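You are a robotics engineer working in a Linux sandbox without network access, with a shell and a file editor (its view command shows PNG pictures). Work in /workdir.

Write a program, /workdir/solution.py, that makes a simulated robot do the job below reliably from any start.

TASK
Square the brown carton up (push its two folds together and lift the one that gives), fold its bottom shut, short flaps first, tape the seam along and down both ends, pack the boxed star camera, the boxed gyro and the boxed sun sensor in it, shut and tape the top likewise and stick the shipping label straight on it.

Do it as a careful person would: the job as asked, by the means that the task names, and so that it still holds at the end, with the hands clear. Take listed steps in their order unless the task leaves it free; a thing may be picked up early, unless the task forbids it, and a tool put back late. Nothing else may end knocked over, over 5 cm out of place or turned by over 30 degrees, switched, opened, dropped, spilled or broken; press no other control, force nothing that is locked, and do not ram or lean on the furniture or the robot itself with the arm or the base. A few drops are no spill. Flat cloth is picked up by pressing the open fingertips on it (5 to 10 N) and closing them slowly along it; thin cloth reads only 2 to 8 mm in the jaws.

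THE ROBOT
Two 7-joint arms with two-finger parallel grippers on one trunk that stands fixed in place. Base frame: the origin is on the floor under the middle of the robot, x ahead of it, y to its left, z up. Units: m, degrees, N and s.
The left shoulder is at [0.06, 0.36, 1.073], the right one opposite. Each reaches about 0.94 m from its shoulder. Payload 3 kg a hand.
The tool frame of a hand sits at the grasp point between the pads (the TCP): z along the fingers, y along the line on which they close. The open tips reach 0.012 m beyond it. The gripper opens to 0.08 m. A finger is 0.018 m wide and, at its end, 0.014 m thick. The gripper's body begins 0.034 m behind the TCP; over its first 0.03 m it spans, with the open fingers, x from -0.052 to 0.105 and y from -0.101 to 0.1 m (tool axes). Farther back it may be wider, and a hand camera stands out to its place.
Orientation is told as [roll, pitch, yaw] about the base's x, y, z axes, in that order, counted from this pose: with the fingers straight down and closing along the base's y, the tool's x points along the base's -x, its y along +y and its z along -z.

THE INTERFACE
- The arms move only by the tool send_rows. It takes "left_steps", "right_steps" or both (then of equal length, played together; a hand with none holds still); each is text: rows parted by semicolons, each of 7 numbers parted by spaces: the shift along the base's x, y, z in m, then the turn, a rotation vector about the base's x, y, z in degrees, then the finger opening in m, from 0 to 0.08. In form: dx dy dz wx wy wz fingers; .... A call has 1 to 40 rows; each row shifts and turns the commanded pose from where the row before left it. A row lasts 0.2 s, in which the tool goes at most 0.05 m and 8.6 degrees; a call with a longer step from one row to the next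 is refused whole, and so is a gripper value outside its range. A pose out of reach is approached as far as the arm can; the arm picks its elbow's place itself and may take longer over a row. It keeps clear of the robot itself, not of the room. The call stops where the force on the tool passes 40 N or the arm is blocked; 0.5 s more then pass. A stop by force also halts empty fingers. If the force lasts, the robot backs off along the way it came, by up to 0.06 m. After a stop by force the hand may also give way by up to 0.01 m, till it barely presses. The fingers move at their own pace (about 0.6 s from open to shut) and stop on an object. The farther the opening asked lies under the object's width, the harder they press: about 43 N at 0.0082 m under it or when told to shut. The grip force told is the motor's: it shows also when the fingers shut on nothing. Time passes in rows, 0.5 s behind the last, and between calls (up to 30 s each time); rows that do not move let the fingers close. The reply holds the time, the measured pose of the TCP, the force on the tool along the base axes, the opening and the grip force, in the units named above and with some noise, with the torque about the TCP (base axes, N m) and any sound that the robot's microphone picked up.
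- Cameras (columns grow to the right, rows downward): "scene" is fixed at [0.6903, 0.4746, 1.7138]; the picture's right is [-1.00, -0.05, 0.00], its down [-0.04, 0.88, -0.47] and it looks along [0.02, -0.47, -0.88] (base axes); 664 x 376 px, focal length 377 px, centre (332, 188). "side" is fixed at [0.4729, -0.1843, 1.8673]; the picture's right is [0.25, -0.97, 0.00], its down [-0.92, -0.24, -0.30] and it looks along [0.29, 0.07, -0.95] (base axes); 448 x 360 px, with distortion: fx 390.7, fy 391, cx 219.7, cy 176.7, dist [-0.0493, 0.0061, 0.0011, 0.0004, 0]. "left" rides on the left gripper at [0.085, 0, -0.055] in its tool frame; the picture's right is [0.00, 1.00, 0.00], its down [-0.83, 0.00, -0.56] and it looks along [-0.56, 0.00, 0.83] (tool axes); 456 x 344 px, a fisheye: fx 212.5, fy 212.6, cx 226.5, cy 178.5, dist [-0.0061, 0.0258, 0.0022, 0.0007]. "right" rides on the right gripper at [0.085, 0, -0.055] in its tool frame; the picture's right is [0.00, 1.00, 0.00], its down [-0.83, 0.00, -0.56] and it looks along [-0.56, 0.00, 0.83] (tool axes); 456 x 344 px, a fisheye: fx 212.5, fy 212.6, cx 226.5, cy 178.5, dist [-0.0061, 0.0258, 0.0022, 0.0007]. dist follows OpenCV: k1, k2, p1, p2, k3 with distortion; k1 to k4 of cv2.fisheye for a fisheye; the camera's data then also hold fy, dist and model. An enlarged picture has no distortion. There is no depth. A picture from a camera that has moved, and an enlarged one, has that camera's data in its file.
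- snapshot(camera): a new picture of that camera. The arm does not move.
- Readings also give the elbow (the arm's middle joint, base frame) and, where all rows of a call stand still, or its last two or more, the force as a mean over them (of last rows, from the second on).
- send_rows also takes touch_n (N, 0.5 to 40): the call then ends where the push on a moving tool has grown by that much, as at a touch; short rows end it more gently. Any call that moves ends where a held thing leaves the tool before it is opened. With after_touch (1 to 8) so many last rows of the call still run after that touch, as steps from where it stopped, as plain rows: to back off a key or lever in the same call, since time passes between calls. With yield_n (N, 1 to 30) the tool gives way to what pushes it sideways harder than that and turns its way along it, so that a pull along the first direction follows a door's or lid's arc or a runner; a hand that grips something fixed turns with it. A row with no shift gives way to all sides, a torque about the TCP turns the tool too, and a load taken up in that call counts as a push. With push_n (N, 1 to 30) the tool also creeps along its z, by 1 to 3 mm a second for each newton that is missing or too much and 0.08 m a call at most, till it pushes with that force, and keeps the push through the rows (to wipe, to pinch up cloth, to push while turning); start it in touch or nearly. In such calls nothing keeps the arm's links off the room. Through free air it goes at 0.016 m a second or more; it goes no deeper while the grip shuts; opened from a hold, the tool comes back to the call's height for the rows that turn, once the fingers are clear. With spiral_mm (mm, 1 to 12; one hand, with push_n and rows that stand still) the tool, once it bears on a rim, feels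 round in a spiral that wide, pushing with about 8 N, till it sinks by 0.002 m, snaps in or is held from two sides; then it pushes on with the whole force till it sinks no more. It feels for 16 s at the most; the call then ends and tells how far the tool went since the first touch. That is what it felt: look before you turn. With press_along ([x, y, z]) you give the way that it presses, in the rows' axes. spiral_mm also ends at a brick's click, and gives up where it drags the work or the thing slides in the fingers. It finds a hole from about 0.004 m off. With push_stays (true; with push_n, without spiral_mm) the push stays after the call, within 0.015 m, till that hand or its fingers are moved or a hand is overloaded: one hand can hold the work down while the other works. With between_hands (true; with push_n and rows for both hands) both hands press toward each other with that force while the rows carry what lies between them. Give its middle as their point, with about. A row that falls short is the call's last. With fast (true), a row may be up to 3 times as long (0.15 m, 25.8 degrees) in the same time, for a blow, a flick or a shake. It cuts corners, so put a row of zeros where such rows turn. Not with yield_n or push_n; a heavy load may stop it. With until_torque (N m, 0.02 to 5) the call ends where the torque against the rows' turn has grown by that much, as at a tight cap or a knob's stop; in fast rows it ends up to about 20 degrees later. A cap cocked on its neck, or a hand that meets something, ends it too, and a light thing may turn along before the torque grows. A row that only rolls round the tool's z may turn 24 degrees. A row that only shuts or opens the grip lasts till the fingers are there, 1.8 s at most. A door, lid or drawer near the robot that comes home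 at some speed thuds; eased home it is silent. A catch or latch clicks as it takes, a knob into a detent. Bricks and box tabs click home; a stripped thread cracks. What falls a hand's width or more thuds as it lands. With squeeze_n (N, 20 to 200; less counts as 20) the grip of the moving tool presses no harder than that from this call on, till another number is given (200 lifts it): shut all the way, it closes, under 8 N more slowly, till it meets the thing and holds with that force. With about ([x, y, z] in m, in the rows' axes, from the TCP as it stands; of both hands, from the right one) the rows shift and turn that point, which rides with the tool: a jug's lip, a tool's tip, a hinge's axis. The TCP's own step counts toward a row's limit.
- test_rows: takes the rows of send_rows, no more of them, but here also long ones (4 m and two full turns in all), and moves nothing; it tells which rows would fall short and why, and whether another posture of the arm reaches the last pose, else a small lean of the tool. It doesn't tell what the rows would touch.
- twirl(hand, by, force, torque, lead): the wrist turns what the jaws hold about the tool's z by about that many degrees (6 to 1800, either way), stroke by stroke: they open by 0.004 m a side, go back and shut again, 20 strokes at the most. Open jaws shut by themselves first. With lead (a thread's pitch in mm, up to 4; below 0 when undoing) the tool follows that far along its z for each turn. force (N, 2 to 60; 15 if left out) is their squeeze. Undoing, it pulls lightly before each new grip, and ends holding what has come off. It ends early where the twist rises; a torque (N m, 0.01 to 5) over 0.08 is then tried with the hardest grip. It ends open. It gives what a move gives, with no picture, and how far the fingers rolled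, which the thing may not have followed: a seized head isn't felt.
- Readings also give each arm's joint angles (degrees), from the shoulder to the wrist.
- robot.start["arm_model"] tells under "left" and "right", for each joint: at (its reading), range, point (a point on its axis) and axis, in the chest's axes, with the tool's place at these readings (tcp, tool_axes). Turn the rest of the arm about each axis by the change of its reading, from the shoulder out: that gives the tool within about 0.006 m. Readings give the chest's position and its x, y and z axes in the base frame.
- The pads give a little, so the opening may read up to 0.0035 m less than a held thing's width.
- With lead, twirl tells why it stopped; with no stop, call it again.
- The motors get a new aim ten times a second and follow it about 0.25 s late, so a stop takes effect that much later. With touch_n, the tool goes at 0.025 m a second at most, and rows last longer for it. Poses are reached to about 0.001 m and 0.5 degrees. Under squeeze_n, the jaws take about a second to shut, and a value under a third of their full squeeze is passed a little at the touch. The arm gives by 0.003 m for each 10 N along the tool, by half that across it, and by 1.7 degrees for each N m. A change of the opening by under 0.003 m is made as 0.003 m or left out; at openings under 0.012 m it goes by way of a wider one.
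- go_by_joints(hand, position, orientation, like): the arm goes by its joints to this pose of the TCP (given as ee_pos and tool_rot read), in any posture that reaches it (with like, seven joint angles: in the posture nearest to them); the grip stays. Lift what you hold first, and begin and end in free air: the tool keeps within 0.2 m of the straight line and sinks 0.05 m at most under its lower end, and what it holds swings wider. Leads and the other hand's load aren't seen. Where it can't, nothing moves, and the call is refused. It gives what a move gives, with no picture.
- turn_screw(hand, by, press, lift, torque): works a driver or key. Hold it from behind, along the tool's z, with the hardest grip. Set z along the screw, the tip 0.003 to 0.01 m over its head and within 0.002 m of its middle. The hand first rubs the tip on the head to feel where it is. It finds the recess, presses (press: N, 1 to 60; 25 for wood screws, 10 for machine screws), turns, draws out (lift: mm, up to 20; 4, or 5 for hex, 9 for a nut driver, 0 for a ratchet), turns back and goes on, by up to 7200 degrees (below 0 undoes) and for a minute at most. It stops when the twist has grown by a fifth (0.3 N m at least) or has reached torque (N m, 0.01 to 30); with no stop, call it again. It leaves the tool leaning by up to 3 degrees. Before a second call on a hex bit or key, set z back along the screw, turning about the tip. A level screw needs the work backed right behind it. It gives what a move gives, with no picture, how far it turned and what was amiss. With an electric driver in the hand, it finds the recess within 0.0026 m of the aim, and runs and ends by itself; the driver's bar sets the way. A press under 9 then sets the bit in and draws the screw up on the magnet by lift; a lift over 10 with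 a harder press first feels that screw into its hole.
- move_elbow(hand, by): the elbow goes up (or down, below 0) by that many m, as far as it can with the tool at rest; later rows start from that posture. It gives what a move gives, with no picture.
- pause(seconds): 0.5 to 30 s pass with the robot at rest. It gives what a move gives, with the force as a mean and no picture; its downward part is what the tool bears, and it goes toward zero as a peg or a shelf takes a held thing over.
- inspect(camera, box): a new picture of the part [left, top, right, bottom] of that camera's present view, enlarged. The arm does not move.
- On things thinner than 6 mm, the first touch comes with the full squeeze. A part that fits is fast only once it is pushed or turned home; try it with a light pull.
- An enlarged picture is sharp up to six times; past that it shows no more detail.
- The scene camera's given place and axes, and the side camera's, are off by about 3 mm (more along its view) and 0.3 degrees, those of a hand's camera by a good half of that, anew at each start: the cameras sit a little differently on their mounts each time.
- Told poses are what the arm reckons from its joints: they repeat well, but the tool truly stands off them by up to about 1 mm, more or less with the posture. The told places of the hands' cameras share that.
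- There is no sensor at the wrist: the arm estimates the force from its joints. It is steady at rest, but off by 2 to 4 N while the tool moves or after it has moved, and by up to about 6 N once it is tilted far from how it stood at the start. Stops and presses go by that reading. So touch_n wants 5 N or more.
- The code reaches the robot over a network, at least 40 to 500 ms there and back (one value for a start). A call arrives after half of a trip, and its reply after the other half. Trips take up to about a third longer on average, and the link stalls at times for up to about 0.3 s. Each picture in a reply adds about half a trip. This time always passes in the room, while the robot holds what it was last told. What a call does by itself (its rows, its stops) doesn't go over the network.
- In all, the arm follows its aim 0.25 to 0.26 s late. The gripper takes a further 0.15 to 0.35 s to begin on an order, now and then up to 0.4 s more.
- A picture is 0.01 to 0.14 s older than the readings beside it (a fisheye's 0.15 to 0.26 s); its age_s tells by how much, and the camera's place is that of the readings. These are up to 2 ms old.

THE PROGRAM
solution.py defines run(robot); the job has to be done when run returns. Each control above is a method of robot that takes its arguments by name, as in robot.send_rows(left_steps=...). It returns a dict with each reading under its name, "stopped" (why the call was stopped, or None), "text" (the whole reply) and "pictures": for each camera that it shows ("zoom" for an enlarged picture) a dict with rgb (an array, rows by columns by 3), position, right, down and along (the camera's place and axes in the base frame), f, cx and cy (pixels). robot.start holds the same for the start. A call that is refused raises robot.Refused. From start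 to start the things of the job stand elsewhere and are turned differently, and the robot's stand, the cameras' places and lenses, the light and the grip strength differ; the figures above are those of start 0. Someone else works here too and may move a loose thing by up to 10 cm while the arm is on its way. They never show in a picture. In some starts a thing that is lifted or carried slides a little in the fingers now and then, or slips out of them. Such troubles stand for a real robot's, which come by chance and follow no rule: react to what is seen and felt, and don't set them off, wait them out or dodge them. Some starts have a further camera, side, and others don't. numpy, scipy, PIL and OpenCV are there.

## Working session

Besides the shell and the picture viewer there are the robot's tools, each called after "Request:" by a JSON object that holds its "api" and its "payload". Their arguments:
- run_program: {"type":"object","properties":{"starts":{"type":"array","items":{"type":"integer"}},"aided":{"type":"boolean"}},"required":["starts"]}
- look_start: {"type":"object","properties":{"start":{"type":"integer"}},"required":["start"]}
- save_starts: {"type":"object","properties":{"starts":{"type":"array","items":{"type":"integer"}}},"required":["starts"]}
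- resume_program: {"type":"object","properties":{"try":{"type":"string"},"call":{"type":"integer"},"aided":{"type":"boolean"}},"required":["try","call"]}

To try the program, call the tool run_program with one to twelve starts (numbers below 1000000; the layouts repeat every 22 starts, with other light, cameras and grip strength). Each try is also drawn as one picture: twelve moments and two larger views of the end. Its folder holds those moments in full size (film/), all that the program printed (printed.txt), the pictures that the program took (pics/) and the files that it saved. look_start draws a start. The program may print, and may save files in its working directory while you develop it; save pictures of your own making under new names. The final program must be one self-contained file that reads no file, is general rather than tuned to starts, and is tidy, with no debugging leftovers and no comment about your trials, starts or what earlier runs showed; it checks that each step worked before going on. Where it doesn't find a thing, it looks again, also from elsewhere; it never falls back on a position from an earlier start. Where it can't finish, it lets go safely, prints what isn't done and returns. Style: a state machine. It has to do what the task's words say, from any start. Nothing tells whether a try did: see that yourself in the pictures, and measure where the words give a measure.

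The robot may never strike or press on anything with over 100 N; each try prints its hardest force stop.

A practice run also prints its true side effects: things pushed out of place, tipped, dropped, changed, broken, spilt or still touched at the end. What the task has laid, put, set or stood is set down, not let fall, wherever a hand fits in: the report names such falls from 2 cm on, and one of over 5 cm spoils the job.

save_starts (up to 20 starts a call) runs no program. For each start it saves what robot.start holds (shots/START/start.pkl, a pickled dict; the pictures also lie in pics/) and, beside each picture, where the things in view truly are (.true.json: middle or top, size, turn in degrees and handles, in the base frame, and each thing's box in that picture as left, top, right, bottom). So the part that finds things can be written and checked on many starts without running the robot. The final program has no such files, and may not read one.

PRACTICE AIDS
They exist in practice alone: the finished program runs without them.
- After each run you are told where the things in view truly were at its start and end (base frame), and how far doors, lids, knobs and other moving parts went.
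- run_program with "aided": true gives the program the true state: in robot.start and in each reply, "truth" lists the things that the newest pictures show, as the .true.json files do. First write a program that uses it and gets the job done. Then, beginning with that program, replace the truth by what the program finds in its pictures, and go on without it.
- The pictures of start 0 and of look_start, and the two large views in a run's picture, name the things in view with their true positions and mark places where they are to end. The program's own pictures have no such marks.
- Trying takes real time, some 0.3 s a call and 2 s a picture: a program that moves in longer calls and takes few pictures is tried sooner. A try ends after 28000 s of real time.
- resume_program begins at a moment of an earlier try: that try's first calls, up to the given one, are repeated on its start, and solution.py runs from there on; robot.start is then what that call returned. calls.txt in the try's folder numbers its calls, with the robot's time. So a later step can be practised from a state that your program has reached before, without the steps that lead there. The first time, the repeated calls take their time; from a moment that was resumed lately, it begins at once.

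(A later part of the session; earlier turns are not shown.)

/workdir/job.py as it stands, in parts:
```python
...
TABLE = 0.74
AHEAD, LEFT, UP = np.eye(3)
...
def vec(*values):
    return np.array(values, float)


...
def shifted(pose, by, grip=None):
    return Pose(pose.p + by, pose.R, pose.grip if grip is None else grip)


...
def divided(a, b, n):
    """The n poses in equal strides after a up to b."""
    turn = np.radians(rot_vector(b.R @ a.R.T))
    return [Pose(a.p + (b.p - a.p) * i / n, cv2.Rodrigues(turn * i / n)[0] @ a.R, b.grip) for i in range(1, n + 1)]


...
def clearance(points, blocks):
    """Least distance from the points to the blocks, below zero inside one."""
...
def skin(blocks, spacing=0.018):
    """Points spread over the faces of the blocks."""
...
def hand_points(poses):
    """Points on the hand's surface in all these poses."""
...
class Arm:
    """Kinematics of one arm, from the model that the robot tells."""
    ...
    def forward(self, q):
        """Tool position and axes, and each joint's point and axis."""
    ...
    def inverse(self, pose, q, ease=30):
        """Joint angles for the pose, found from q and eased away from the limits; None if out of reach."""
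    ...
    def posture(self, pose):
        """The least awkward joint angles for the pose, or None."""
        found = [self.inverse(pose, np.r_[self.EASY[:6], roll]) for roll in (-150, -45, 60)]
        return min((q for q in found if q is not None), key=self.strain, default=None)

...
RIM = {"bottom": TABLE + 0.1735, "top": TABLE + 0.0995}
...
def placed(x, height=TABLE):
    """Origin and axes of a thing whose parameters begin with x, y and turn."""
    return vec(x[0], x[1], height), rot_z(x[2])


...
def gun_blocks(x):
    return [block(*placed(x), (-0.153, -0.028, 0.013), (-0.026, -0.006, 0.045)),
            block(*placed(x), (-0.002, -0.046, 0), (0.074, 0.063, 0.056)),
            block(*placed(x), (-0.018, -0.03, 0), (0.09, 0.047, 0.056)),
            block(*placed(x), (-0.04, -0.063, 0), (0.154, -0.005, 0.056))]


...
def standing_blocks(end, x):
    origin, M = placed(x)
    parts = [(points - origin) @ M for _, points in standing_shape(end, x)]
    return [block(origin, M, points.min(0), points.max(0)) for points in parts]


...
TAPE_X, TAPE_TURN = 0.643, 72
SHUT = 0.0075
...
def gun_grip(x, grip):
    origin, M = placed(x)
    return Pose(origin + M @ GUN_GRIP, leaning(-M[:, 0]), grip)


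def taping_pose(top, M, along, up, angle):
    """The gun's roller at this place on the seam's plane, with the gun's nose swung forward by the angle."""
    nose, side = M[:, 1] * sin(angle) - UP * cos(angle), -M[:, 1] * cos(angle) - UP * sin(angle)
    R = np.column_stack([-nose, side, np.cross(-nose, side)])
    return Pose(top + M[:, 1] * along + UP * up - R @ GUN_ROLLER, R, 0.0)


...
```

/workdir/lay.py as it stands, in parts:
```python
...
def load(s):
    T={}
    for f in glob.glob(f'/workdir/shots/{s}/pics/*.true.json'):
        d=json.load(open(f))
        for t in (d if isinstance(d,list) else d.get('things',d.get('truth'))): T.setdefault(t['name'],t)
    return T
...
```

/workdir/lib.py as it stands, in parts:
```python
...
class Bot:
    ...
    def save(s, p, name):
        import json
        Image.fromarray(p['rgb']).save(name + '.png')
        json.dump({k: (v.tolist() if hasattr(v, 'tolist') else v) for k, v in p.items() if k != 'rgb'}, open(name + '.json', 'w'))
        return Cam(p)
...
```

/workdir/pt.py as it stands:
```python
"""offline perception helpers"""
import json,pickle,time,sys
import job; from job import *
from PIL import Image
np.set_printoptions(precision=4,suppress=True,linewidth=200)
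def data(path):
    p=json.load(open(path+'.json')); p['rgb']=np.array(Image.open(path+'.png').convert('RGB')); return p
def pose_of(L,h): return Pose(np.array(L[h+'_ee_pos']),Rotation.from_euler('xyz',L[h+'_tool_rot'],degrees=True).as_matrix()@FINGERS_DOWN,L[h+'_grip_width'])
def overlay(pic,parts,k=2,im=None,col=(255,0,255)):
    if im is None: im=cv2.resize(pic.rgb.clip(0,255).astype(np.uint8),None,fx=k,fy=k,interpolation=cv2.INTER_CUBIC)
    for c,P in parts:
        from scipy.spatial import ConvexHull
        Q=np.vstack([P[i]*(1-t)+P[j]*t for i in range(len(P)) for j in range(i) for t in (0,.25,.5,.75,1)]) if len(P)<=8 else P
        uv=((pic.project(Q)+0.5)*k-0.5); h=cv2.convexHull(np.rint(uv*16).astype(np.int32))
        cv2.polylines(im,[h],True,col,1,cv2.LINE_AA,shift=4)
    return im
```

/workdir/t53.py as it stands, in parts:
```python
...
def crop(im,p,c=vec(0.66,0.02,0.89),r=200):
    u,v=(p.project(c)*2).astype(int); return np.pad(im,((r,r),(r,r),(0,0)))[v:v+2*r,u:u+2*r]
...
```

View /workdir/runs/054_start21/film.png

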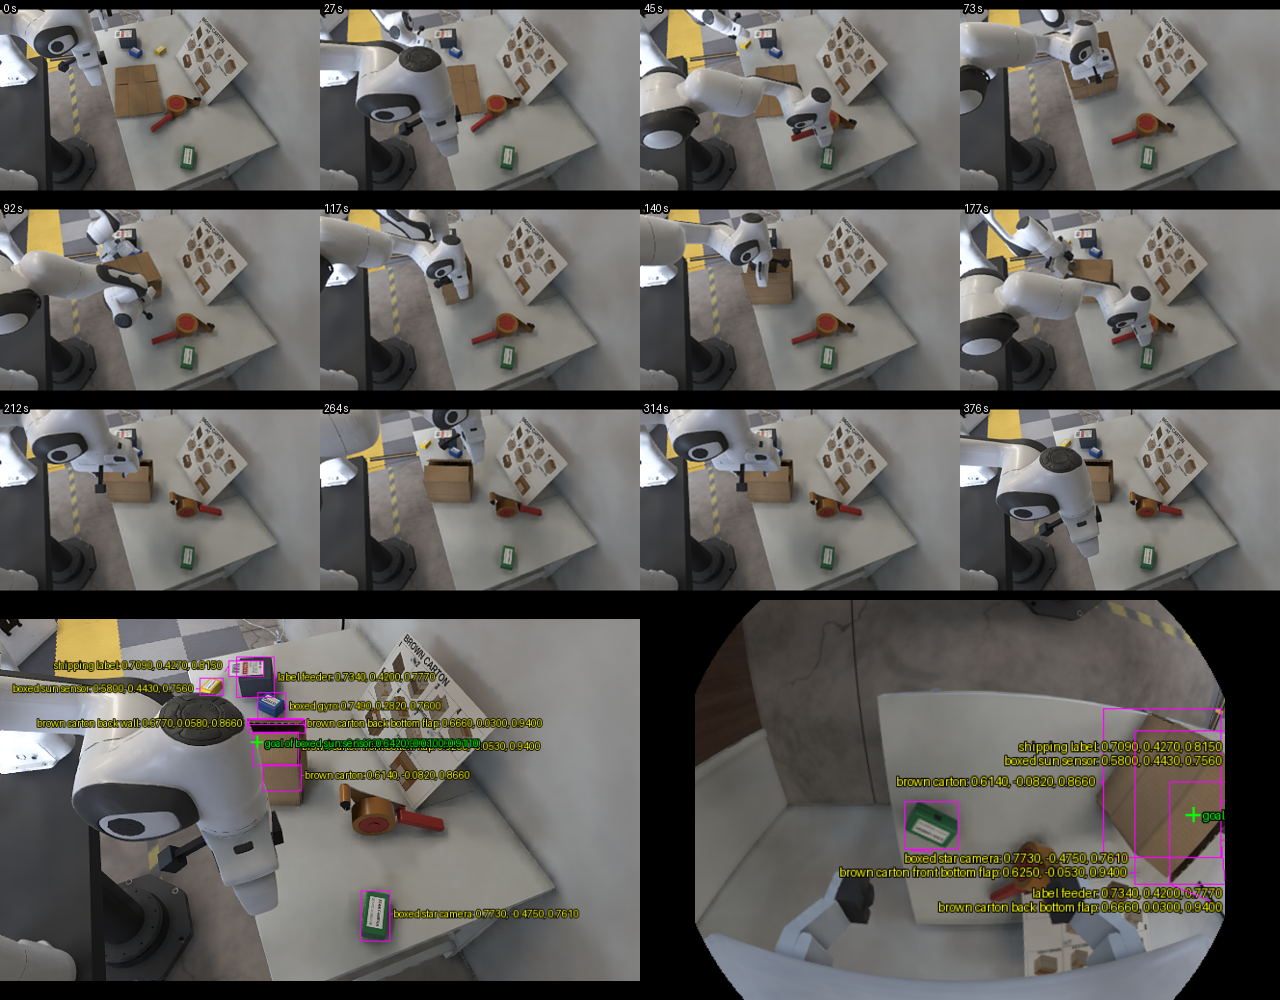

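```bash
cd /workdir && ls runs/054_start21/film runs/054_start6/film | head -40; grep -n "red tape gun" runs/054_start21/log.txt | tail -3 | cut -c1-250;  grep -n "red tape gun" runs/054_start6/log.txt | tail -3 | cut -c1-250; python3 - <<'E'
from PIL import Image
import glob
out=Image.new('RGB',(1320,900))
for i,(r,box) in enumerate((('054_start21',(300,130,520,280)),('054_start6',(300,100,520,250)),('051_start17',(280,130,500,280)))):
    fs=sorted(glob.glob(f'runs/{r}/film/*'))
    f=fs[9]; im=Image.open(f).convert('RGB'); print(f,im.size)
    out.paste(im.crop(box).resize((660,450),Image.LANCZOS),((i%2)*660,(i//2)*450))
im=Image.open(sorted(glob.glob('runs/054_start21/film/*'))[0]).convert('RGB'); out.paste(im.crop((260,130,480,280)).resize((660,450),Image.LANCZOS),(660,450))
out.save('v/a.png')
E
```

```text
runs/054_start21/film:
00_0s.png
01_27s.png
02_45s.png
03_73s.png
04_92s.png
05_117s.png
06_140s.png
07_177s.png
08_212s.png
09_264s.png
10_314s.png
11_376s.png

runs/054_start6/film:
00_0s.png
01_20s.png
02_42s.png
03_65s.png
04_87s.png
05_106s.png
06_125s.png
07_151s.png
08_184s.png
09_231s.png
10_272s.png
11_318s.png
357:    find tape gun: None fits [] truth: red tape gun [0.903, -0.265, 0.789] y159.0 t90
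371:    find tape gun: None fits [] truth: red tape gun [0.903, -0.265, 0.789] y159.0 t90
382:    find tape gun: None fits [] truth: red tape gun [0.903, -0.265, 0.789] y159.0 t90
60:    slip tape gun [0. 0. 0.] truth: red tape gun [0.801, -0.456, 0.813] y6.0 t0
164:    find tape gun: [ 0.7998 -0.4589  6.9375] fits [(0.96, 0.83)] truth: red tape gun [0.801, -0.456, 0.769] y7.0 t0
171:    find tape gun: [ 0.7992 -0.4576  7.0312] fits [(0.97, 0.83)] truth: red tape gun [0.801, -0.456, 0.769] y7.0 t0
runs/054_start21/film/09_264s.png (640, 400)
runs/054_start6/film/09_231s.png (640, 400)
runs/051_start17/film/09_298s.png (640, 400)
```

View /workdir/v/a.png

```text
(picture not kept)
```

```bash
cd /workdir && cat src/5_paths.py; sed -n 1,140p src/1_base.py
```

```text
# ---------------------------------------------------------------- how the hands work the carton

WORK_X = 0.66
PACKING_PLACE = vec(0.625, 0, 0)
TAPE_X, TAPE_TURN = 0.643, 72
SHUT = 0.0075
FLOOR = TABLE + 0.005
LABEL_PLACE = vec(-0.03, 0.01, 0)
GUN_GRIP = vec(-0.037, -0.0165, 0.029)
GUN_ROLLER = vec(-0.1795, -0.0335, 0)
TAPE_POSTURE = vec(-47, 54, 59, 88, 61, 52, 90)
PINCH_SWING, PINCH_TO_CREASE = 32, 0.024
PINCH_POSTURE = vec(-20, 50, 30, 100, -125, 50, 20)

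Packing = namedtuple("Packing", "long_grip lean overhang across floor")
PACKING = {"gyro": Packing(False, 28, 0.025, 0.012, 0.0), "sun sensor": Packing(True, 28, 0.0, -0.037, 0.0),
           "star camera": Packing(False, 12, 0.008, 0.02, BOXES["gyro"].size[2])}


def touching(point, normal, R, grip, finger=0):
    """Pose in which the fingertips, or only the one on the given side, touch a face at this point."""
    tip = point + normal * (0.009 * abs(normal @ R[:, 0]) + 0.007 * abs(finger * normal @ R[:, 1]))
    return Pose(tip - R @ vec(0, finger * (grip / 2 + 0.007), 0.012), R, grip)


def back_at(point, R, grip, depth=0.012):
    """Pose with the fingers' side that faces away from the camera at the point."""
    return Pose(point - R @ vec(-0.009, 0, depth), R, grip)


Squaring = namedtuple("Squaring", "opening roll left_tilt right_tilt squeeze lift slid")
SLIDING = [Squaring(2, 0, -22, 22, -0.008, 0, 0), Squaring(2, 0, -22, 22, 0.002, 0, 0), Squaring(2, 0, -22, 22, 0.002, 0, 1),
           Squaring(2, 0, -22, 22, -0.004, 0, 1), Squaring(2, 0, 10, 10, -0.004, 0, 1), Squaring(2, 0, 10, 10, 0.01, 0, 1)]
OPENING = [Squaring(*stage, 1) for stage in (
    (2, 0, 10, 10, 0.01, 0), (10, 0, 10, 10, 0.01, 0), (30, 0, 10, 15, 0.005, 0), (55, 2, 14, 20, 0.002, 0),
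    (90, 15, 28, 20, 0, 0.005), (115, 32, 33, 13, 0, 0.01), (134, 48, 36, 3, 0, 0.01))]
EASING = OPENING[-1:] + [Squaring(*stage, 1) for stage in (
    (115, 30, 35, 13, 0, 0.003), (100, 14, 36, 20, 0, 0), (90, 8, 33, 20, 0, 0), (85, 8, 30, 20, -0.02, 0))]


def squaring_step(x, work_y, stage):
    """The hands on the two folds of the carton that lay at x: it slides, opens, and rolls over its right edge."""
    origin, M = placed(x[:3] + (vec(WORK_X, work_y, 0) - x[:3]) * stage.slid)
    left = M[:, 1]
    edge = origin + left * (0.1 * sin(stage.roll) ** 2 - HALF_LENGTH) + UP * (CARD + stage.lift)
    low = edge + 2 * HALF_LENGTH * (left * cos(stage.roll) + UP * sin(stage.roll))
    rise = stage.opening - stage.roll
    high = edge + 2 * HALF_WIDTH * (UP * sin(rise) - left * cos(rise)) + UP * CARD
    push = unit(high - low) * stage.squeeze
    return {"left": back_at(low + push, leaning(left, -stage.left_tilt), 0.04),
            "right": back_at(high - push, leaning(-left, stage.right_tilt), 0.04, 0.004)}


def squaring_steps(x, work_y, stages, parts=4):
    return [squaring_step(x, work_y, Squaring(*between))
            for a, b in zip(stages, stages[1:]) for between in np.linspace(a, b, parts + 1)[1:]]


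Tipping = namedtuple("Tipping", "half start end turn roll height")


def tipping(form, x, work_y):
    """How both hands, pressing on two walls, turn the carton that is in this form a quarter away from the robot."""
    if form == "lying":
        ring = tube_ring(x)
        return Tipping(HALF_LENGTH + CARD, ring.mean(0), vec(WORK_X, work_y, TABLE + 0.1255), x[2], 35, TABLE + 0.16)
    if form == "bottom":
        return Tipping(HALF_WIDTH + CARD, placed(x, TABLE + 0.126)[0], vec(WORK_X + 0.01, work_y, TABLE + 0.1135),
                       x[2] - 90, 30, TABLE + 0.185)
    origin, M = placed(x, TABLE + 0.1135)
    return Tipping(HALF_WIDTH + CARD, origin - M[:, 0] * 0.025, vec(WORK_X + 0.01, work_y, TABLE + 0.079), x[2], 35,
                   TABLE + 0.175)


def tipping_step(tip, share, gap, height=None, lift=0.0):
    middle = tip.start + (tip.end - tip.start) * share
    middle[2] = (height or middle[2]) + lift
    M = rot_z(tip.turn * (1 - share)) @ rot_y(90 * share - tip.roll)
    return {hand: back_at(middle + M[:, 1] * side * (tip.half + gap), M @ leaning(LEFT * side, -45), 0.03)
            for hand, side in SIDE.items()}


def short_flap_step(rim, M, angle, radius, tilt, gap=0.0):
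    """Each hand's inner finger on the outside of a short flap that leans in by the angle."""
    step = {}
    for hand, side in SIDE.items():
        out = M[:, 1] * side
        normal = out * cos(angle) + UP * sin(angle)
        point = rim + out * HALF_LENGTH + (UP * cos(angle) - out * sin(angle)) * radius + normal * (CARD + gap)
        step[hand] = touching(point, normal, axes_from(-UP * cos(tilt) - out * sin(tilt), M[:, 1]), OPEN, -side)
    return step


def long_flap_step(rim, M, angle, radius, tilt, gap=0.0, inside=False):
    """Each hand's fingertips on the outside or the inside of a long flap that leans in by the angle."""
    step = {}
    for hand, side in SIDE.items():
        out = M[:, 0] * side
        normal = (out * cos(angle) + UP * sin(angle)) * (-1 if inside else 1)
        point = rim + UP * 0.004 + out * HALF_WIDTH + (UP * cos(angle) - out * sin(angle)) * radius
        point += normal * (gap if inside else gap + CARD)
        step[hand] = touching(point, normal, leaning(out, -tilt), 0.06 if inside else OPEN)
    return step


def shutting(top, M, angle, press=0.0):
    """One fingertip on each long flap near the seam's end, following their arcs so as not to shove the carton."""
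    radius, seam = 0.05, M[:, 1]
    up = radius * cos(angle) + CARD * (sin(angle) - 1) - press
    opening = 2 * (HALF_WIDTH - radius * sin(angle) + CARD * cos(angle))
    return touching(top + seam * 0.075 + UP * up, UP, leaning(seam, -30), min(opening, OPEN))


def flap_pinch(rim, turn, short, angle, grip, back=0.0):
    """The fingers astride the middle of the short flap on the seam's positive end, or of the negative long flap."""
    out = rot_z(turn) @ (LEFT if short else -AHEAD)
    hinge = rim + (out * HALF_LENGTH if short else out * HALF_WIDTH + UP * 0.004)
    along, normal = UP * cos(angle) - out * sin(angle), out * cos(angle) + UP * sin(angle)
    return Pose(hinge + normal * CARD / 2 + along * (0.065 + back), axes_from(-along, -normal if short else normal), grip)


def gun_grip(x, grip):
    origin, M = placed(x)
    return Pose(origin + M @ GUN_GRIP, leaning(-M[:, 0]), grip)


def taping_pose(top, M, along, up, angle):
    """The gun's roller at this place on the seam's plane, with the gun's nose swung forward by the angle."""
    nose, side = M[:, 1] * sin(angle) - UP * cos(angle), -M[:, 1] * cos(angle) - UP * sin(angle)
    R = np.column_stack([-nose, side, np.cross(-nose, side)])
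    return Pose(top + M[:, 1] * along + UP * up - R @ GUN_ROLLER, R, 0.0)


def box_grip(name, x, toward, lean, overhang, grip):
    """The fingers on a box's sides near its top, with its middle behind them by the overhang."""
    return Pose(placed(x, x[3] + BOXES[name].size[2] - 0.006)[0] + toward * overhang, leaning(toward, lean), grip)


class BoxGrip(namedtuple("BoxGrip", "hand turn lean overhang roll")):
    """A way to hold a box: the hand's turn against the box's length, its lean, and its place along the box.

    A hand that is rolled toward one finger reaches farther.
    """

    def width(self, name):
        return BOXES[name].size[0 if self.turn % 180 else 1]

    def pose(self, name, x):
        toward, opening = rot_z(x[2] + self.turn)[:, 0], min(self.width(name) + 0.022, OPEN)
        return rolled(box_grip(name, x, toward, self.lean, self.overhang, opening), self.roll)

    def way(self, name, x):
        """The poses on the way down to the box. Where it barely fits, one finger goes first and nudges it."""
        pose = self.pose(name, x)
        if pose.grip - self.width(name) > 0.008:
            return [shifted(pose, UP * 0.045), pose]
        across = pose.R[:, 1]
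        first = shifted(rolled(pose, 11), UP * 0.018 - across * 0.003)
        return [shifted(first, UP * 0.03 - across * 0.005), shifted(first, across * -0.005), shifted(first, across * 0.005),
                shifted(pose, UP * 0.01 + across * 0.005), shifted(pose, across * 0.0025)]

    def unease(self, name):
        return abs(self.lean) / 30 + abs(self.overhang) * 40 + abs(self.roll) / 7 + 3 * (self.width(name) > 0.072)


def rolled(pose, angle):
    """The pose tipped so that the finger on the positive side is the higher one."""
    return Pose(pose.p, Rotation.from_rotvec(np.cross(pose.R[:, 1], UP) * angle, degrees=True).as_matrix() @ pose.R, pose.grip)


def packing_grips(name):
    way = PACKING[name]
    return [BoxGrip(hand, turn + 90 * way.long_grip, way.lean, way.overhang, 0) for hand in HANDS for turn in (0, 180)]


def moving_grips(name):
    length, width, _ = BOXES[name].size
    spans = {0: length, 180: length, **({90: width, 270: width} if length < OPEN else {})}
    return [BoxGrip(hand, turn, lean, side * (span / 2 - 0.012), roll) for hand in HANDS for turn, span in spans.items()
            for lean in range(-50, 51, 10) for side in (-1, 0, 1) for roll in ((0,) if turn % 180 or lean else (0, -15, 15))]


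def pinching(tip, ahead, pitch, grip):
    """The fingers one above the other with their tips at this place, in a plane that slopes down ahead by the pitch.

    They come from the side within that plane, which keeps the wrist bent.
    """
    R = axes_from(ahead * cos(pitch) - UP * sin(pitch), UP) @ rot_y(PINCH_SWING)
    return Pose(tip - R[:, 2] * 0.012, R, grip)


def peeling(feeder, back, up, grip, pitch=36):
    """The fingers at the label's end that stands out from the feeder."""
    middle, M = placed(feeder, FEEDER_TOP)
    return pinching(middle - M[:, 0] * (0.019 + back) + UP * up, M[:, 0], pitch, grip)


def laying(x, slope, pitch, up=0.0, grip=0.0, back=0.0):
    """The hand that holds the label's near end while the rest slopes down to where it will lie at x."""
    middle, M = placed(x, LABEL_HEIGHT + up)
    ahead = M[:, 0]
    crease = middle + (ahead * 1.5 + (UP * sin(slope) - ahead * cos(slope)) * 2) * LABEL_THIRD
    return pinching(crease + (UP * sin(pitch) - ahead * cos(pitch)) * (PINCH_TO_CREASE + back), ahead, pitch, grip)


def held_label_shape(pose, x):
    """The label's two free thirds. x: its slip in the fingers, and how far each third bends up from their plane."""
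    held = slipped(pose, x[:3])
    across, up, ahead = (held.R @ rot_y(-PINCH_SWING)).T
    edge = held.p + held.R[:, 2] * 0.012 + ahead * PINCH_TO_CREASE + np.outer((-1, 1), across * LABEL_HALF_WIDTH)
    parts = []
    for bend in x[3:]:
        before, edge = edge, edge + (ahead * cos(bend) + up * sin(bend)) * LABEL_THIRD
        parts.append(("paper", np.vstack([before, edge])))
    return parts


def pressing(x, along, up, lean=0):
    """Both fingertips over the label that lies at x."""
    middle, M = placed(x, LABEL_HEIGHT + up)
    return touching(middle + M[:, 0] * along, UP, leaning(M[:, 0], lean), 0.03)


def low_points(steps):
    points = hand_points([pose for step in steps for pose in step.values()])
    return points[points[:, 2] < TABLE + 0.11]


def tipping_room(form, x):
    tip = tipping(form, x, x[1])
    return np.vstack([low_points([tipping_step(tip, share, gap) for share in (0, 1) for gap in (0, 0.02)]), turning_room(x)])


def squaring_room(work_y):
    """Points that the hands and the carton pass close over the table while it is squared up at this place."""
    x = vec(WORK_X, work_y, 0, 2)
    return np.vstack([low_points(squaring_steps(x, work_y, SLIDING[2:] + OPENING + EASING, 1)), skin(tube_blocks(x)),
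                      tipping_room("lying", x + (0, 0, 0, 80))])


def upending_room(upend_y):
    return tipping_room("on end", vec(WORK_X, upend_y, 0))


def turning_room(x):
    return np.vstack([placed(x)[0] + CIRCLE * radius + UP * 0.03 for radius in (0.03, 0.06, 0.09, 0.12, 0.145)])


def sliding_room(x, work_y):
    carton = [tube_blocks(x + (vec(WORK_X, work_y, 0, x[3]) - x) * share)[0] for share in (0, 0.5)]
    return np.vstack([low_points(squaring_steps(x, work_y, SLIDING[:3], 3) + [squaring_step(x, work_y, SLIDING[0])]),
                      skin(carton)])
"""Squares up the brown carton, tapes its bottom, packs the three boxed instruments, tapes its top and labels it.

Everything is found with the two hand cameras, by fitting models of the things to their coloured outlines.
The job is a state machine (class Job): each state looks, acts, checks its result and names the next state.
Lengths are in metres and angles in degrees, in the base frame unless stated otherwise.
"""
import itertools
from collections import Counter, namedtuple
from functools import partial

import cv2
import numpy as np
from scipy.spatial.transform import Rotation

TABLE = 0.74
AHEAD, LEFT, UP = np.eye(3)
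HANDS = ("left", "right")
SIDE = {"left": 1, "right": -1}
OTHER = {"left": "right", "right": "left"}
OPEN = 0.08


class Trouble(Exception):
    """A step did not go as it should."""


# ---------------------------------------------------------------- geometry

Pose = namedtuple("Pose", "p R grip")
Block = namedtuple("Block", "centre R half")
FINGERS_DOWN = np.diag([-1.0, 1.0, -1.0])
CORNERS = np.array(list(itertools.product((-1.0, 1.0), repeat=3)))


def vec(*values):
    return np.array(values, float)


def sin(angle):
    return np.sin(np.radians(angle))


def cos(angle):
    return np.cos(np.radians(angle))


def wrap(angle, period=360):
    return (angle + period / 2) % period - period / 2


def unit(v):
    return v / np.linalg.norm(v)


def heading(v):
    return np.degrees(np.arctan2(v[1], v[0]))


def rot_y(angle):
    c, s = cos(angle), sin(angle)
    return np.array([[c, 0, s], [0, 1, 0], [-s, 0, c]])


def rot_z(angle):
    c, s = cos(angle), sin(angle)
    return np.array([[c, -s, 0], [s, c, 0], [0, 0, 1]])


def rot_vector(R):
    return Rotation.from_matrix(R).as_rotvec(degrees=True)


def nearest_rotation(M):
    u, _, vt = np.linalg.svd(np.array(M, float))
    return u @ vt


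def axes_from(z, y):
    """Tool axes with the fingers along z, closing along y."""
    y = unit(y - z * (y @ z))
    return np.column_stack([np.cross(y, z), y, z])


def leaning(toward, lean=0):
    """Fingers down with the camera's side toward a level direction, then tilted so that this side comes up."""
    return rot_z(heading(toward) + 180) @ rot_y(lean) @ FINGERS_DOWN


def shifted(pose, by, grip=None):
    return Pose(pose.p + by, pose.R, pose.grip if grip is None else grip)


def gripping(pose, grip):
    return Pose(pose.p, pose.R, grip)


def raised(pose, height):
    return shifted(pose, UP * max(0, height - pose.p[2]))


def slipped(pose, slip):
    """Where the hand would be, had it gone along with a thing that slipped by (x, z, turn) between its pads."""
    return Pose(pose.p + pose.R @ vec(slip[0], 0, slip[1]), pose.R @ rot_y(slip[2]), pose.grip)


def making_up_for(pose, slip):
    R = pose.R @ rot_y(-slip[2])
    return Pose(pose.p - R @ vec(slip[0], 0, slip[1]), R, pose.grip)


def strides(a, b, length, angle):
    """How many strides of at most this length and angle lead from pose a to pose b."""
    turn = np.linalg.norm(rot_vector(b.R @ a.R.T))
    return max(1, int(np.ceil(max(np.linalg.norm(b.p - a.p) / length, turn / angle) - 1e-6)))


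def divided(a, b, n):
    """The n poses in equal strides after a up to b."""
    turn = np.radians(rot_vector(b.R @ a.R.T))
    return [Pose(a.p + (b.p - a.p) * i / n, cv2.Rodrigues(turn * i / n)[0] @ a.R, b.grip) for i in range(1, n + 1)]


def densely(poses, length=0.03, angle=10):
    return poses[:1] + [p for a, b in zip(poses, poses[1:]) for p in divided(a, b, strides(a, b, length, angle))]


def block(origin, R, low, high):
    low, high = np.array(low, float), np.array(high, float)
    return Block(origin + R @ (low + high) / 2, R, np.abs(high - low) / 2)


def corners(b):
    return b.centre + (CORNERS * b.half) @ b.R.T


def clearance(points, blocks):
    """Least distance from the points to the blocks, below zero inside one."""
    least = 1.0
    for b in blocks:
        beyond = np.abs((points - b.centre) @ b.R) - b.half
```

```bash
cd /workdir && grep -l "left the tool" runs/*/log.txt | while read f; do echo "== $f"; grep -B2 "TEXT.*left the tool" $f | grep -v "^--" | grep "^ *\[[0-9]* [0-9]*s\]" | cut -c1-150; done; sed -n 140,330p src/1_base.py
```

```text
== runs/048_start2/log.txt
 [170 301s] travel:1174 send | L [0.6585 0.2393 1.094 ] F[0 1 0] g0.08 q[ 42 10 -33 106 6 63 6] | R [ 0.771 -0.3148 0.8369] F[-1 -3 2] g0.0 q[-2 51 6 
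 [414 726s] travel:1174 send | R [ 0.5493 -0.419 1.1458] F[-1 -2 3] g0.08 q[ 9 -12 -15 121 -3 71 -4]
 [415 729s] travel:1174 send | L [0.762 0.2703 0.928 ] F[ 3 0 -2] g0.0 q[ 3 45 15 73 -37 79 -53]
 [438 762s] travel:1174 send | L [0.7473 0.2137 0.925 ] F[-1 0 0] g0.0144 q[-2 34 11 96 29 47 84]
== runs/051_start17/log.txt
 [12 22s] travel:1245 send | R [ 0.9131 -0.1451 0.9432] F[1 0 1] g0.0125 q[ 18 57 -2 65 54 15 119]
 [150 298s] travel:1245 send | L [0.5728 0.0039 1.0499] F[-1 -2 -1] g0.0799 q[ 7 5 28 127 -24 21 33] | R [ 0.7982 -0.2438 1.1596] F[-2 -1 -6] g0.0221 
 [151 300s] tape:1653 go_b | R [ 0.7969 -0.2277 1.1545] F[-2 0 -3] g0.0 q[-28 31 33 91 83 63 96]
== runs/051_start2/log.txt
 [250 481s] travel:1245 send | R [ 0.6543 -0.4483 0.8131] F[-1 -2 0] g0.0 q[ 3 35 -10 110 -5 44 -47]
 [344 674s] travel:1245 send | L [0.5496 0.4198 1.0969] F[ 0 -1 -2] g0.0796 q[-117 25 117 126 -24 68 12]
 [345 679s] travel:1245 send | R [ 0.7286 -0.2788 0.8102] F[-2 -2 1] g0.0 q[-19 47 30 96 -31 45 18]
== runs/054_start21/log.txt
 [94 190s] raise_gun:1678 go_b | R [ 0.7852 -0.2201 1.159 ] F[ 1 -1 -8] g0.0218 q[-37 31 45 95 81 57 93]
 [95 192s] raise_gun:1678 go_b | R [ 0.7861 -0.2321 1.159 ] F[ 0 -1 -2] g0.0 q[-52 42 65 97 70 47 91]
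== runs/054_start5/log.txt
 [234 448s] travel:1279 send | R [ 0.7119 -0.5163 0.9529] F[1 0 1] g0.0 q[ -5 28 -6 97 -11 56 -83]
== runs/054_start6/log.txt
 [97 194s] travel:1279 go_b | R [ 0.7199 -0.2498 1.1598] F[ 2 -1 -7] g0.0219 q[-16 15 11 110 96 76 84]
 [98 196s] travel:1279 send | R [ 0.7964 -0.2278 1.1593] F[-1 -3 -1] g0.0 q[-12 28 12 92 94 72 90]
        beyond = np.abs((points - b.centre) @ b.R) - b.half
        least = min(least, (np.linalg.norm(beyond.clip(0), axis=1) + beyond.max(1).clip(None, 0)).min())
    return least


def skin(blocks, spacing=0.018):
    """Points spread over the faces of the blocks."""
    points = []
    for b in blocks:
        grid = np.array(list(itertools.product(*(np.linspace(-1, 1, int(2 * h / spacing) + 2) for h in b.half))))
        points.append(b.centre + (grid[np.abs(grid).max(1) == 1] * b.half) @ b.R.T)
    return np.vstack(points)


# ---------------------------------------------------------------- the robot's shape and kinematics

CAMERA_AT = vec(0.085, 0, -0.055)
CAMERA_AXES = nearest_rotation([[0, -0.827, -0.562], [1, 0, 0], [0, -0.562, 0.827]])


def hand_blocks(pose, camera=True):
    w = pose.grip / 2
    spans = [((-0.024, -0.102, -0.07), (0.024, 0.102, -0.034)), ((-0.032, -0.1, -0.11), (0.032, 0.1, -0.065)),
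             ((-0.052, -0.017, -0.082), (-0.02, 0.017, -0.045)), ((-0.046, -0.046, -0.21), (0.046, 0.046, -0.11))]
    for side in (-1, 1):
        spans += [((-0.01, side * w, -0.012), (0.01, side * (w + 0.015), 0.012)),
                  ((-0.011, side * (w + 0.003), -0.034), (0.011, side * (w + 0.027), -0.01))]
    if camera:
        spans += [((0.075, -0.015, -0.082), (0.11, 0.015, -0.049)), ((0.03, -0.01, -0.105), (0.09, 0.01, -0.07))]
    return [block(pose.p, pose.R, *span) for span in spans]


HAND_SKINS = {}


def hand_points(poses):
    """Points on the hand's surface in all these poses."""
    points = []
    for pose in poses:
        grip = round(pose.grip, 2)
        if grip not in HAND_SKINS:
            HAND_SKINS[grip] = skin(hand_blocks(Pose(np.zeros(3), np.eye(3), grip)))
        points.append(pose.p + HAND_SKINS[grip] @ pose.R.T)
    return np.vstack(points)


def looking(eye, target, grip=OPEN):
    """Pose that puts the hand's camera at eye, aimed at target, with the fingers on the far side."""
    along = unit(target - eye)
    right = unit(np.cross(UP, along))
    R = np.column_stack([right, np.cross(along, right), along]) @ CAMERA_AXES.T
    return Pose(eye - R @ CAMERA_AT, R, grip)


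class Arm:
    """Kinematics of one arm, from the model that the robot tells."""

    EASY = vec(0, 15, 0, 110, 0, 65, -20)
    EASY_SPREAD = vec(60, 60, 60, 80, 80, 70, 200)

    def __init__(self, start, hand):
        model = start["arm_model"][hand]
        chest, axes = np.array(start["chest position"]), np.array(start["chest axes"]).T
        self.at, self.range = np.array(model["at"]), np.array(model["range"])
        self.points = chest + np.array(model["point"]) @ axes.T
        self.axes = np.array([unit(axes @ a) for a in model["axis"]])
        self.skew = np.array([np.cross(np.eye(3), a) for a in self.axes])
        self.tcp = chest + axes @ model["tcp"]
        self.tool = nearest_rotation(axes @ np.array(model["tool_axes"]).T)

    def forward(self, q):
        """Tool position and axes, and each joint's point and axis."""
        t = np.radians(q - self.at)[:, None, None]
        turns = np.eye(3) + np.sin(t) * self.skew + (1 - np.cos(t)) * (self.skew @ self.skew)
        R, shift, points, axes = np.eye(3), np.zeros(3), np.empty((7, 3)), np.empty((7, 3))
        for i in range(7):
            points[i], axes[i] = R @ self.points[i] + shift, R @ self.axes[i]
            R = R @ turns[i]
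            shift = points[i] - R @ self.points[i]
        return R @ self.tcp + shift, R @ self.tool, points, axes

    def inverse(self, pose, q, ease=30):
        """Joint angles for the pose, found from q and eased away from the limits; None if out of reach."""
        q = np.array(q, float)
        middle, half = self.range.mean(1), np.ptp(self.range, axis=1) / 2
        for step in range(ease + 25):
            p, R, points, axes = self.forward(q)
            error = np.r_[pose.p - p, 0.3 * cv2.Rodrigues(pose.R @ R.T)[0].ravel()]
            if step >= ease and np.linalg.norm(error) < 5e-4:
                return q
            J = np.vstack([np.cross(axes, p - points).T, 0.3 * axes.T])
            used = (q - middle) / half
            weighted = np.clip(1 - used ** 12, 0.02, 1)[:, None] * J.T
            inverse = weighted @ np.linalg.inv(J @ weighted + 2e-4 * np.eye(6))
            dq = inverse @ error
            if step < ease:
                pull = -0.3 * used ** 7 - 4 * (q - self.EASY) / self.EASY_SPREAD ** 2
                dq += pull - inverse @ (J @ pull)
            dq *= min(1, 0.4 / (np.abs(dq).max() + 1e-9))
            q = np.clip(q + np.degrees(dq), self.range[:, 0], self.range[:, 1])
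        return None

    def strain(self, q):
        """How awkward a posture is: far from the easy one, stretched, or near a limit."""
        room = np.minimum(q - self.range[:, 0], self.range[:, 1] - q)
        return (((q - self.EASY) / self.EASY_SPREAD) ** 2).sum() + ((25 - room).clip(0) ** 2).sum() / 100

    def posture(self, pose):
        """The least awkward joint angles for the pose, or None."""
        found = [self.inverse(pose, np.r_[self.EASY[:6], roll]) for roll in (-150, -45, 60)]
        return min((q for q in found if q is not None), key=self.strain, default=None)

    def follow(self, q, poses):
        """The joint angles after going straight through the poses from q, or None if they cannot be followed."""
        for pose in densely([Pose(*self.forward(q)[:2], 0), *poses], 0.06, 15)[1:]:
            q = self.inverse(pose, q, ease=3)
            if q is None:
                return None
        return q

    def overreach(self, pose):
        """By how much the pose needs the wrist farther from the shoulder than a slightly bent arm holds it."""
        x, y, z = (pose.p - self.points[1]) @ pose.R
        return np.hypot(np.hypot(x, y) - 0.088, z - 0.207) - 0.705

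    def drawn_in(self, pose, allowed=0.0):
        """The pose, shifted level toward the shoulder as far as it takes to bring it within reach."""
        inward = unit((self.points[1] - pose.p) * (1, 1, 0))
        for _ in range(30):
            if self.overreach(pose) <= max(allowed, 0):
                break
            pose = shifted(pose, inward * 0.008)
        return pose

    def lifted(self, pose, height):
        return self.drawn_in(raised(pose, height), self.overreach(pose))

    def link_clearance(self, q, blocks):
        points = self.forward(q)[2]
        return clearance(np.linspace(points[3], points[4], 12), blocks) - 0.075

    def link_blocks(self, q):
        """Rough blocks round the forearm and the wrist."""
        points = self.forward(q)[2]
        blocks = []
        for a, b in ((points[3], points[4]), (points[4], points[6])):
            R = axes_from(unit(b - a), vec(0.1, 1, 0.01))
            blocks.append(block(a, R, (-0.09, -0.09, -0.06), (0.09, 0.09, np.linalg.norm(b - a) + 0.06)))
        return blocks
```

```bash
cd /workdir && python3 - <<'E'
import re,pickle
from pt import *
s=pickle.load(open('shots/0/start.pkl','rb')); print(np.array(s['arm_model']['right']['range']).T)
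for r in ('054_start8',):
    on=False
    for l in open(f'runs/{r}/log.txt'):
        if l.startswith('STATE'): on=l.split()[1] in('tape','put_gun_back'); 
        if on and l.startswith('STATE'): print(l.strip())
        m=re.match(r'\s*\[(\d+) (\d+)s\] (\S+) (\S+).*\| R (\[[^\]]*\]) F(\[[^\]]*\]) g(\S+) q(\[[^\]]*\])',l)
        if on and m: print(m.group(1),m.group(2),m.group(3).split(':')[0][:6],m.group(4)[:2],np.array(m.group(5)[1:-1].split(),float).round(2),m.group(8))
        if 'STATE check_tape' in l: break
E
```

```text
[[-164.  -99. -164.    6. -164.  -33. -209.]
 [ 164.   99.  164.  174.  164.  179.  119.]]
STATE tape call 81 t=156 wall=353
82 159 travel se [ 0.78 -0.35  0.93] [ 0 39 0 82 0 59 1]
88 169 take se [ 0.76 -0.35  0.81] [ 0 46 0 88 0 46 1]
89 172 take se [ 0.76 -0.35  0.77] [ 0 51 0 86 0 42 1]
90 174 take se [ 0.76 -0.35  0.77] [ 0 51 0 87 0 42 1]
92 175 take se [ 0.76 -0.35  0.79] [ 0 49 0 87 -1 44 1]
93 180 travel se [ 0.8  -0.24  1.16] [-24 31 26 89 88 67 90]
94 181 raise_ go [ 0.8  -0.23  1.16] [-36 36 44 89 77 59 94]
95 182 raise_ go [ 0.8  -0.24  1.16] [-48 46 63 90 65 50 94]
97 185 tape se [ 0.89 -0.11  1.01] [-18 71 52 58 57 45 93]
98 187 tape se [ 0.88 -0.1   1.01] [-20 69 54 65 60 43 90]
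99 188 tape se [ 0.88 -0.1   1.01] [-21 69 54 65 60 43 89]
100 190 tape se [ 0.88 -0.1   1.04] [-21 66 54 66 60 43 91]
101 192 tape se [ 0.87 -0.1   1.08] [-22 62 56 69 61 42 92]
102 195 tape se [ 0.84 -0.09  1.08] [-27 58 60 79 66 38 81]
103 199 tape se [ 0.7  -0.04  1.1 ] [-44 52 80 108 85 24 43]
105 205 tape se [ 0.7  -0.04  1.1 ] [-44 52 80 108 85 24 43]
106 210 tape se [0.4  0.07 1.02] [-44 22 87 147 147 52 -73]
107 214 tape se [0.36 0.09 0.96] [-22 24 68 150 152 61 -95]
108 215 tape se [0.37 0.08 0.96] [-23 24 67 149 150 61 -94]
109 217 tape se [0.37 0.08 0.92] [ -16 33 58 147 147 63 -100]
110 219 tape se [0.44 0.06 1.02] [-45 30 84 142 140 46 -48]
111 221 tape se [0.46 0.05 1.03] [-48 33 86 140 137 42 -38]
112 222 tape se [0.43 0.06 1.04] [-50 32 91 143 143 42 -41]
113 224 tape se [0.43 0.06 1.19] [-66 38 118 134 148 20 -38]
114 225 tape se [ 0.45 -0.16  1.19] [-78 91 122 143 120 -20 -38]
STATE put_gun_back call 114 t=225 wall=553
115 227 travel se [ 0.45 -0.25  1.19] [-85 99 120 135 141 -32 -65]
116 230 travel go [ 0.68 -0.14  1.07] [-54 28 73 119 69 30 -5]
117 232 travel go [ 0.71 -0.2   1.07] [-28 21 38 103 34 54 1]
118 234 travel go [ 0.72 -0.35  1.07] [ 2 20 -1 92 0 69 0]
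119 236 travel se [ 0.76 -0.35  0.81] [ 1 46 -1 89 0 45 0]
121 238 set_do se [ 0.76 -0.35  0.81] [ 1 47 -1 88 0 45 0]
122 240 set_do se [ 0.76 -0.35  0.77] [ 1 51 0 87 0 42 0]
123 242 set_do se [ 0.76 -0.35  0.77] [ 1 51 0 87 1 42 0]
124 243 put_on se [ 0.76 -0.35  0.86] [ 1 42 -1 89 0 49 0]
```

```bash
cd /workdir && cat > t60.py <<'E'
from pt import *
s=pickle.load(open('shots/0/start.pkl','rb')); arm=Arm(s,'right')
def follow(q,poses,ease=0):
    out=[]
    for p in poses:
        q=arm.inverse(p,q,ease=ease)
        if q is None: return out+[None]
        out.append(q)
    return out
for form,gun,ty in (('bottom',vec(.8,-.33,0),-.03),('top',vec(.8,-.33,0),-.03),('bottom',vec(.8,-.49,0),.03)):
    top,M=placed(vec(TAPE_X,ty,70),RIM[form]+SHUT)
    g=gun_grip(gun,0); load=(skin(gun_blocks(gun),0.03)-g.p)@g.R
    side=taping_pose(top-M[:,0]*0.13,M,-0.15,-0.05,30)
    far=taping_pose(top,M,-0.14,-0.05,30)
    path=divided(shifted(g,UP*0.04),side,10)+divided(side,far,3)
    carton=standing_blocks(form,vec(TAPE_X,ty,70,0,90,90,90,90))
    for q0 in (arm.posture(g),arm.inverse(g,vec(-25,55,40,87,-35,55,0),ease=0)):
      print(form,'q0',q0.round(),'elbow',arm.forward(q0)[2][3].round(2))
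      qs=follow(q0,path)
      for p,q in list(zip(path,qs))[::2]:
        pts=p.p+load@p.R.T; hp=hand_points([p])
        print('  ',p.p.round(2),'nose',(-p.R[:,0]).round(2),'z',p.R[:,2].round(2),'low',round(pts[:,2].min()-TABLE,3),round(hp[:,2].min()-TABLE,3),'carton',round(clearance(np.vstack([pts,hp]),carton),3),q.round(),arm.forward(q)[2][3].round(2),arm.forward(q)[2][4].round(2))
      if form=='top': break
print(arm.forward(vec(-18,71,52,58,57,45,93))[2][3])
E
python3 t60.py
```

```text
bottom q0 [ 2. 51. -1. 87.  1. 42.  0.] elbow [ 0.36 -0.35  1.21]
   [ 0.77 -0.34  0.83] nose [ 0.97 -0.17 -0.16] z [-0.14  0.14 -0.98] low 0.025 0.074 carton 0.107 [-1. 51.  1. 76.  8. 61.  6.] [ 0.36 -0.36  1.21] [ 0.71 -0.36  1.04]
   [ 0.79 -0.32  0.87] nose [ 0.77 -0.41 -0.5 ] z [-0.3   0.45 -0.84] low 0.0 0.111 carton 0.112 [-6. 66.  5. 44. 21. 91. 26.] [ 0.38 -0.39  1.13] [ 0.77 -0.41  1.07]
bottom q0 [-24.  57.  31.  85. -36.  48.  20.] elbow [ 0.35 -0.44  1.19]
   [ 0.77 -0.34  0.83] nose [ 0.97 -0.17 -0.16] z [-0.14  0.14 -0.98] low 0.025 0.074 carton 0.107 [-25.  57.  36.  76. -24.  64.  22.] [ 0.35 -0.44  1.19] [ 0.71 -0.38  1.04]
   [ 0.79 -0.32  0.87] nose [ 0.77 -0.41 -0.5 ] z [-0.3   0.45 -0.84] low 0.0 0.111 carton 0.112 [-20.  71.  38.  45.  -8.  89.  35.] [ 0.38 -0.42  1.12] [ 0.77 -0.42  1.07]
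top q0 [ 2. 51. -1. 87.  1. 42.  0.] elbow [ 0.36 -0.35  1.21]
   [ 0.77 -0.34  0.82] nose [ 0.97 -0.17 -0.16] z [-0.14  0.14 -0.98] low 0.018 0.067 carton 0.11 [-1. 51.  1. 76.  8. 60.  6.] [ 0.36 -0.36  1.21] [ 0.71 -0.36  1.04]
   [ 0.79 -0.32  0.85] nose [ 0.77 -0.41 -0.5 ] z [-0.3   0.45 -0.84] low -0.022 0.089 carton 0.123 [-6. 68.  5. 44. 21. 89. 25.] [ 0.38 -0.39  1.12] [ 0.77 -0.41  1.05]
bottom q0 [ -8.  54.  -4.  82.   5.  44. -14.] elbow [ 0.36 -0.41  1.19]
   [ 0.77 -0.47  0.83] nose [ 0.97 -0.17 -0.16] z [-0.14  0.14 -0.98] low 0.025 0.074 carton 0.297 [-8. 53. -3. 71. 10. 65. -5.] [ 0.36 -0.41  1.19] [ 0.72 -0.48  1.05]Traceback (most recent call last):
  File "/workdir/t60.py", line 22, in <module>
    print('  ',p.p.round(2),'nose',(-p.R[:,0]).round(2),'z',p.R[:,2].round(2),'low',round(pts[:,2].min()-TABLE,3),round(hp[:,2].min()-TABLE,3),'carton',round(clearance(np.vstack([pts,hp]),carton),3),q.round(),arm.forward(q)[2][3].round(2),arm.forward(q)[2][4].round(2))
                                                                                                                                                                                                       ^^^^^^^
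AttributeError: 'NoneType' object has no attribute 'round'
```

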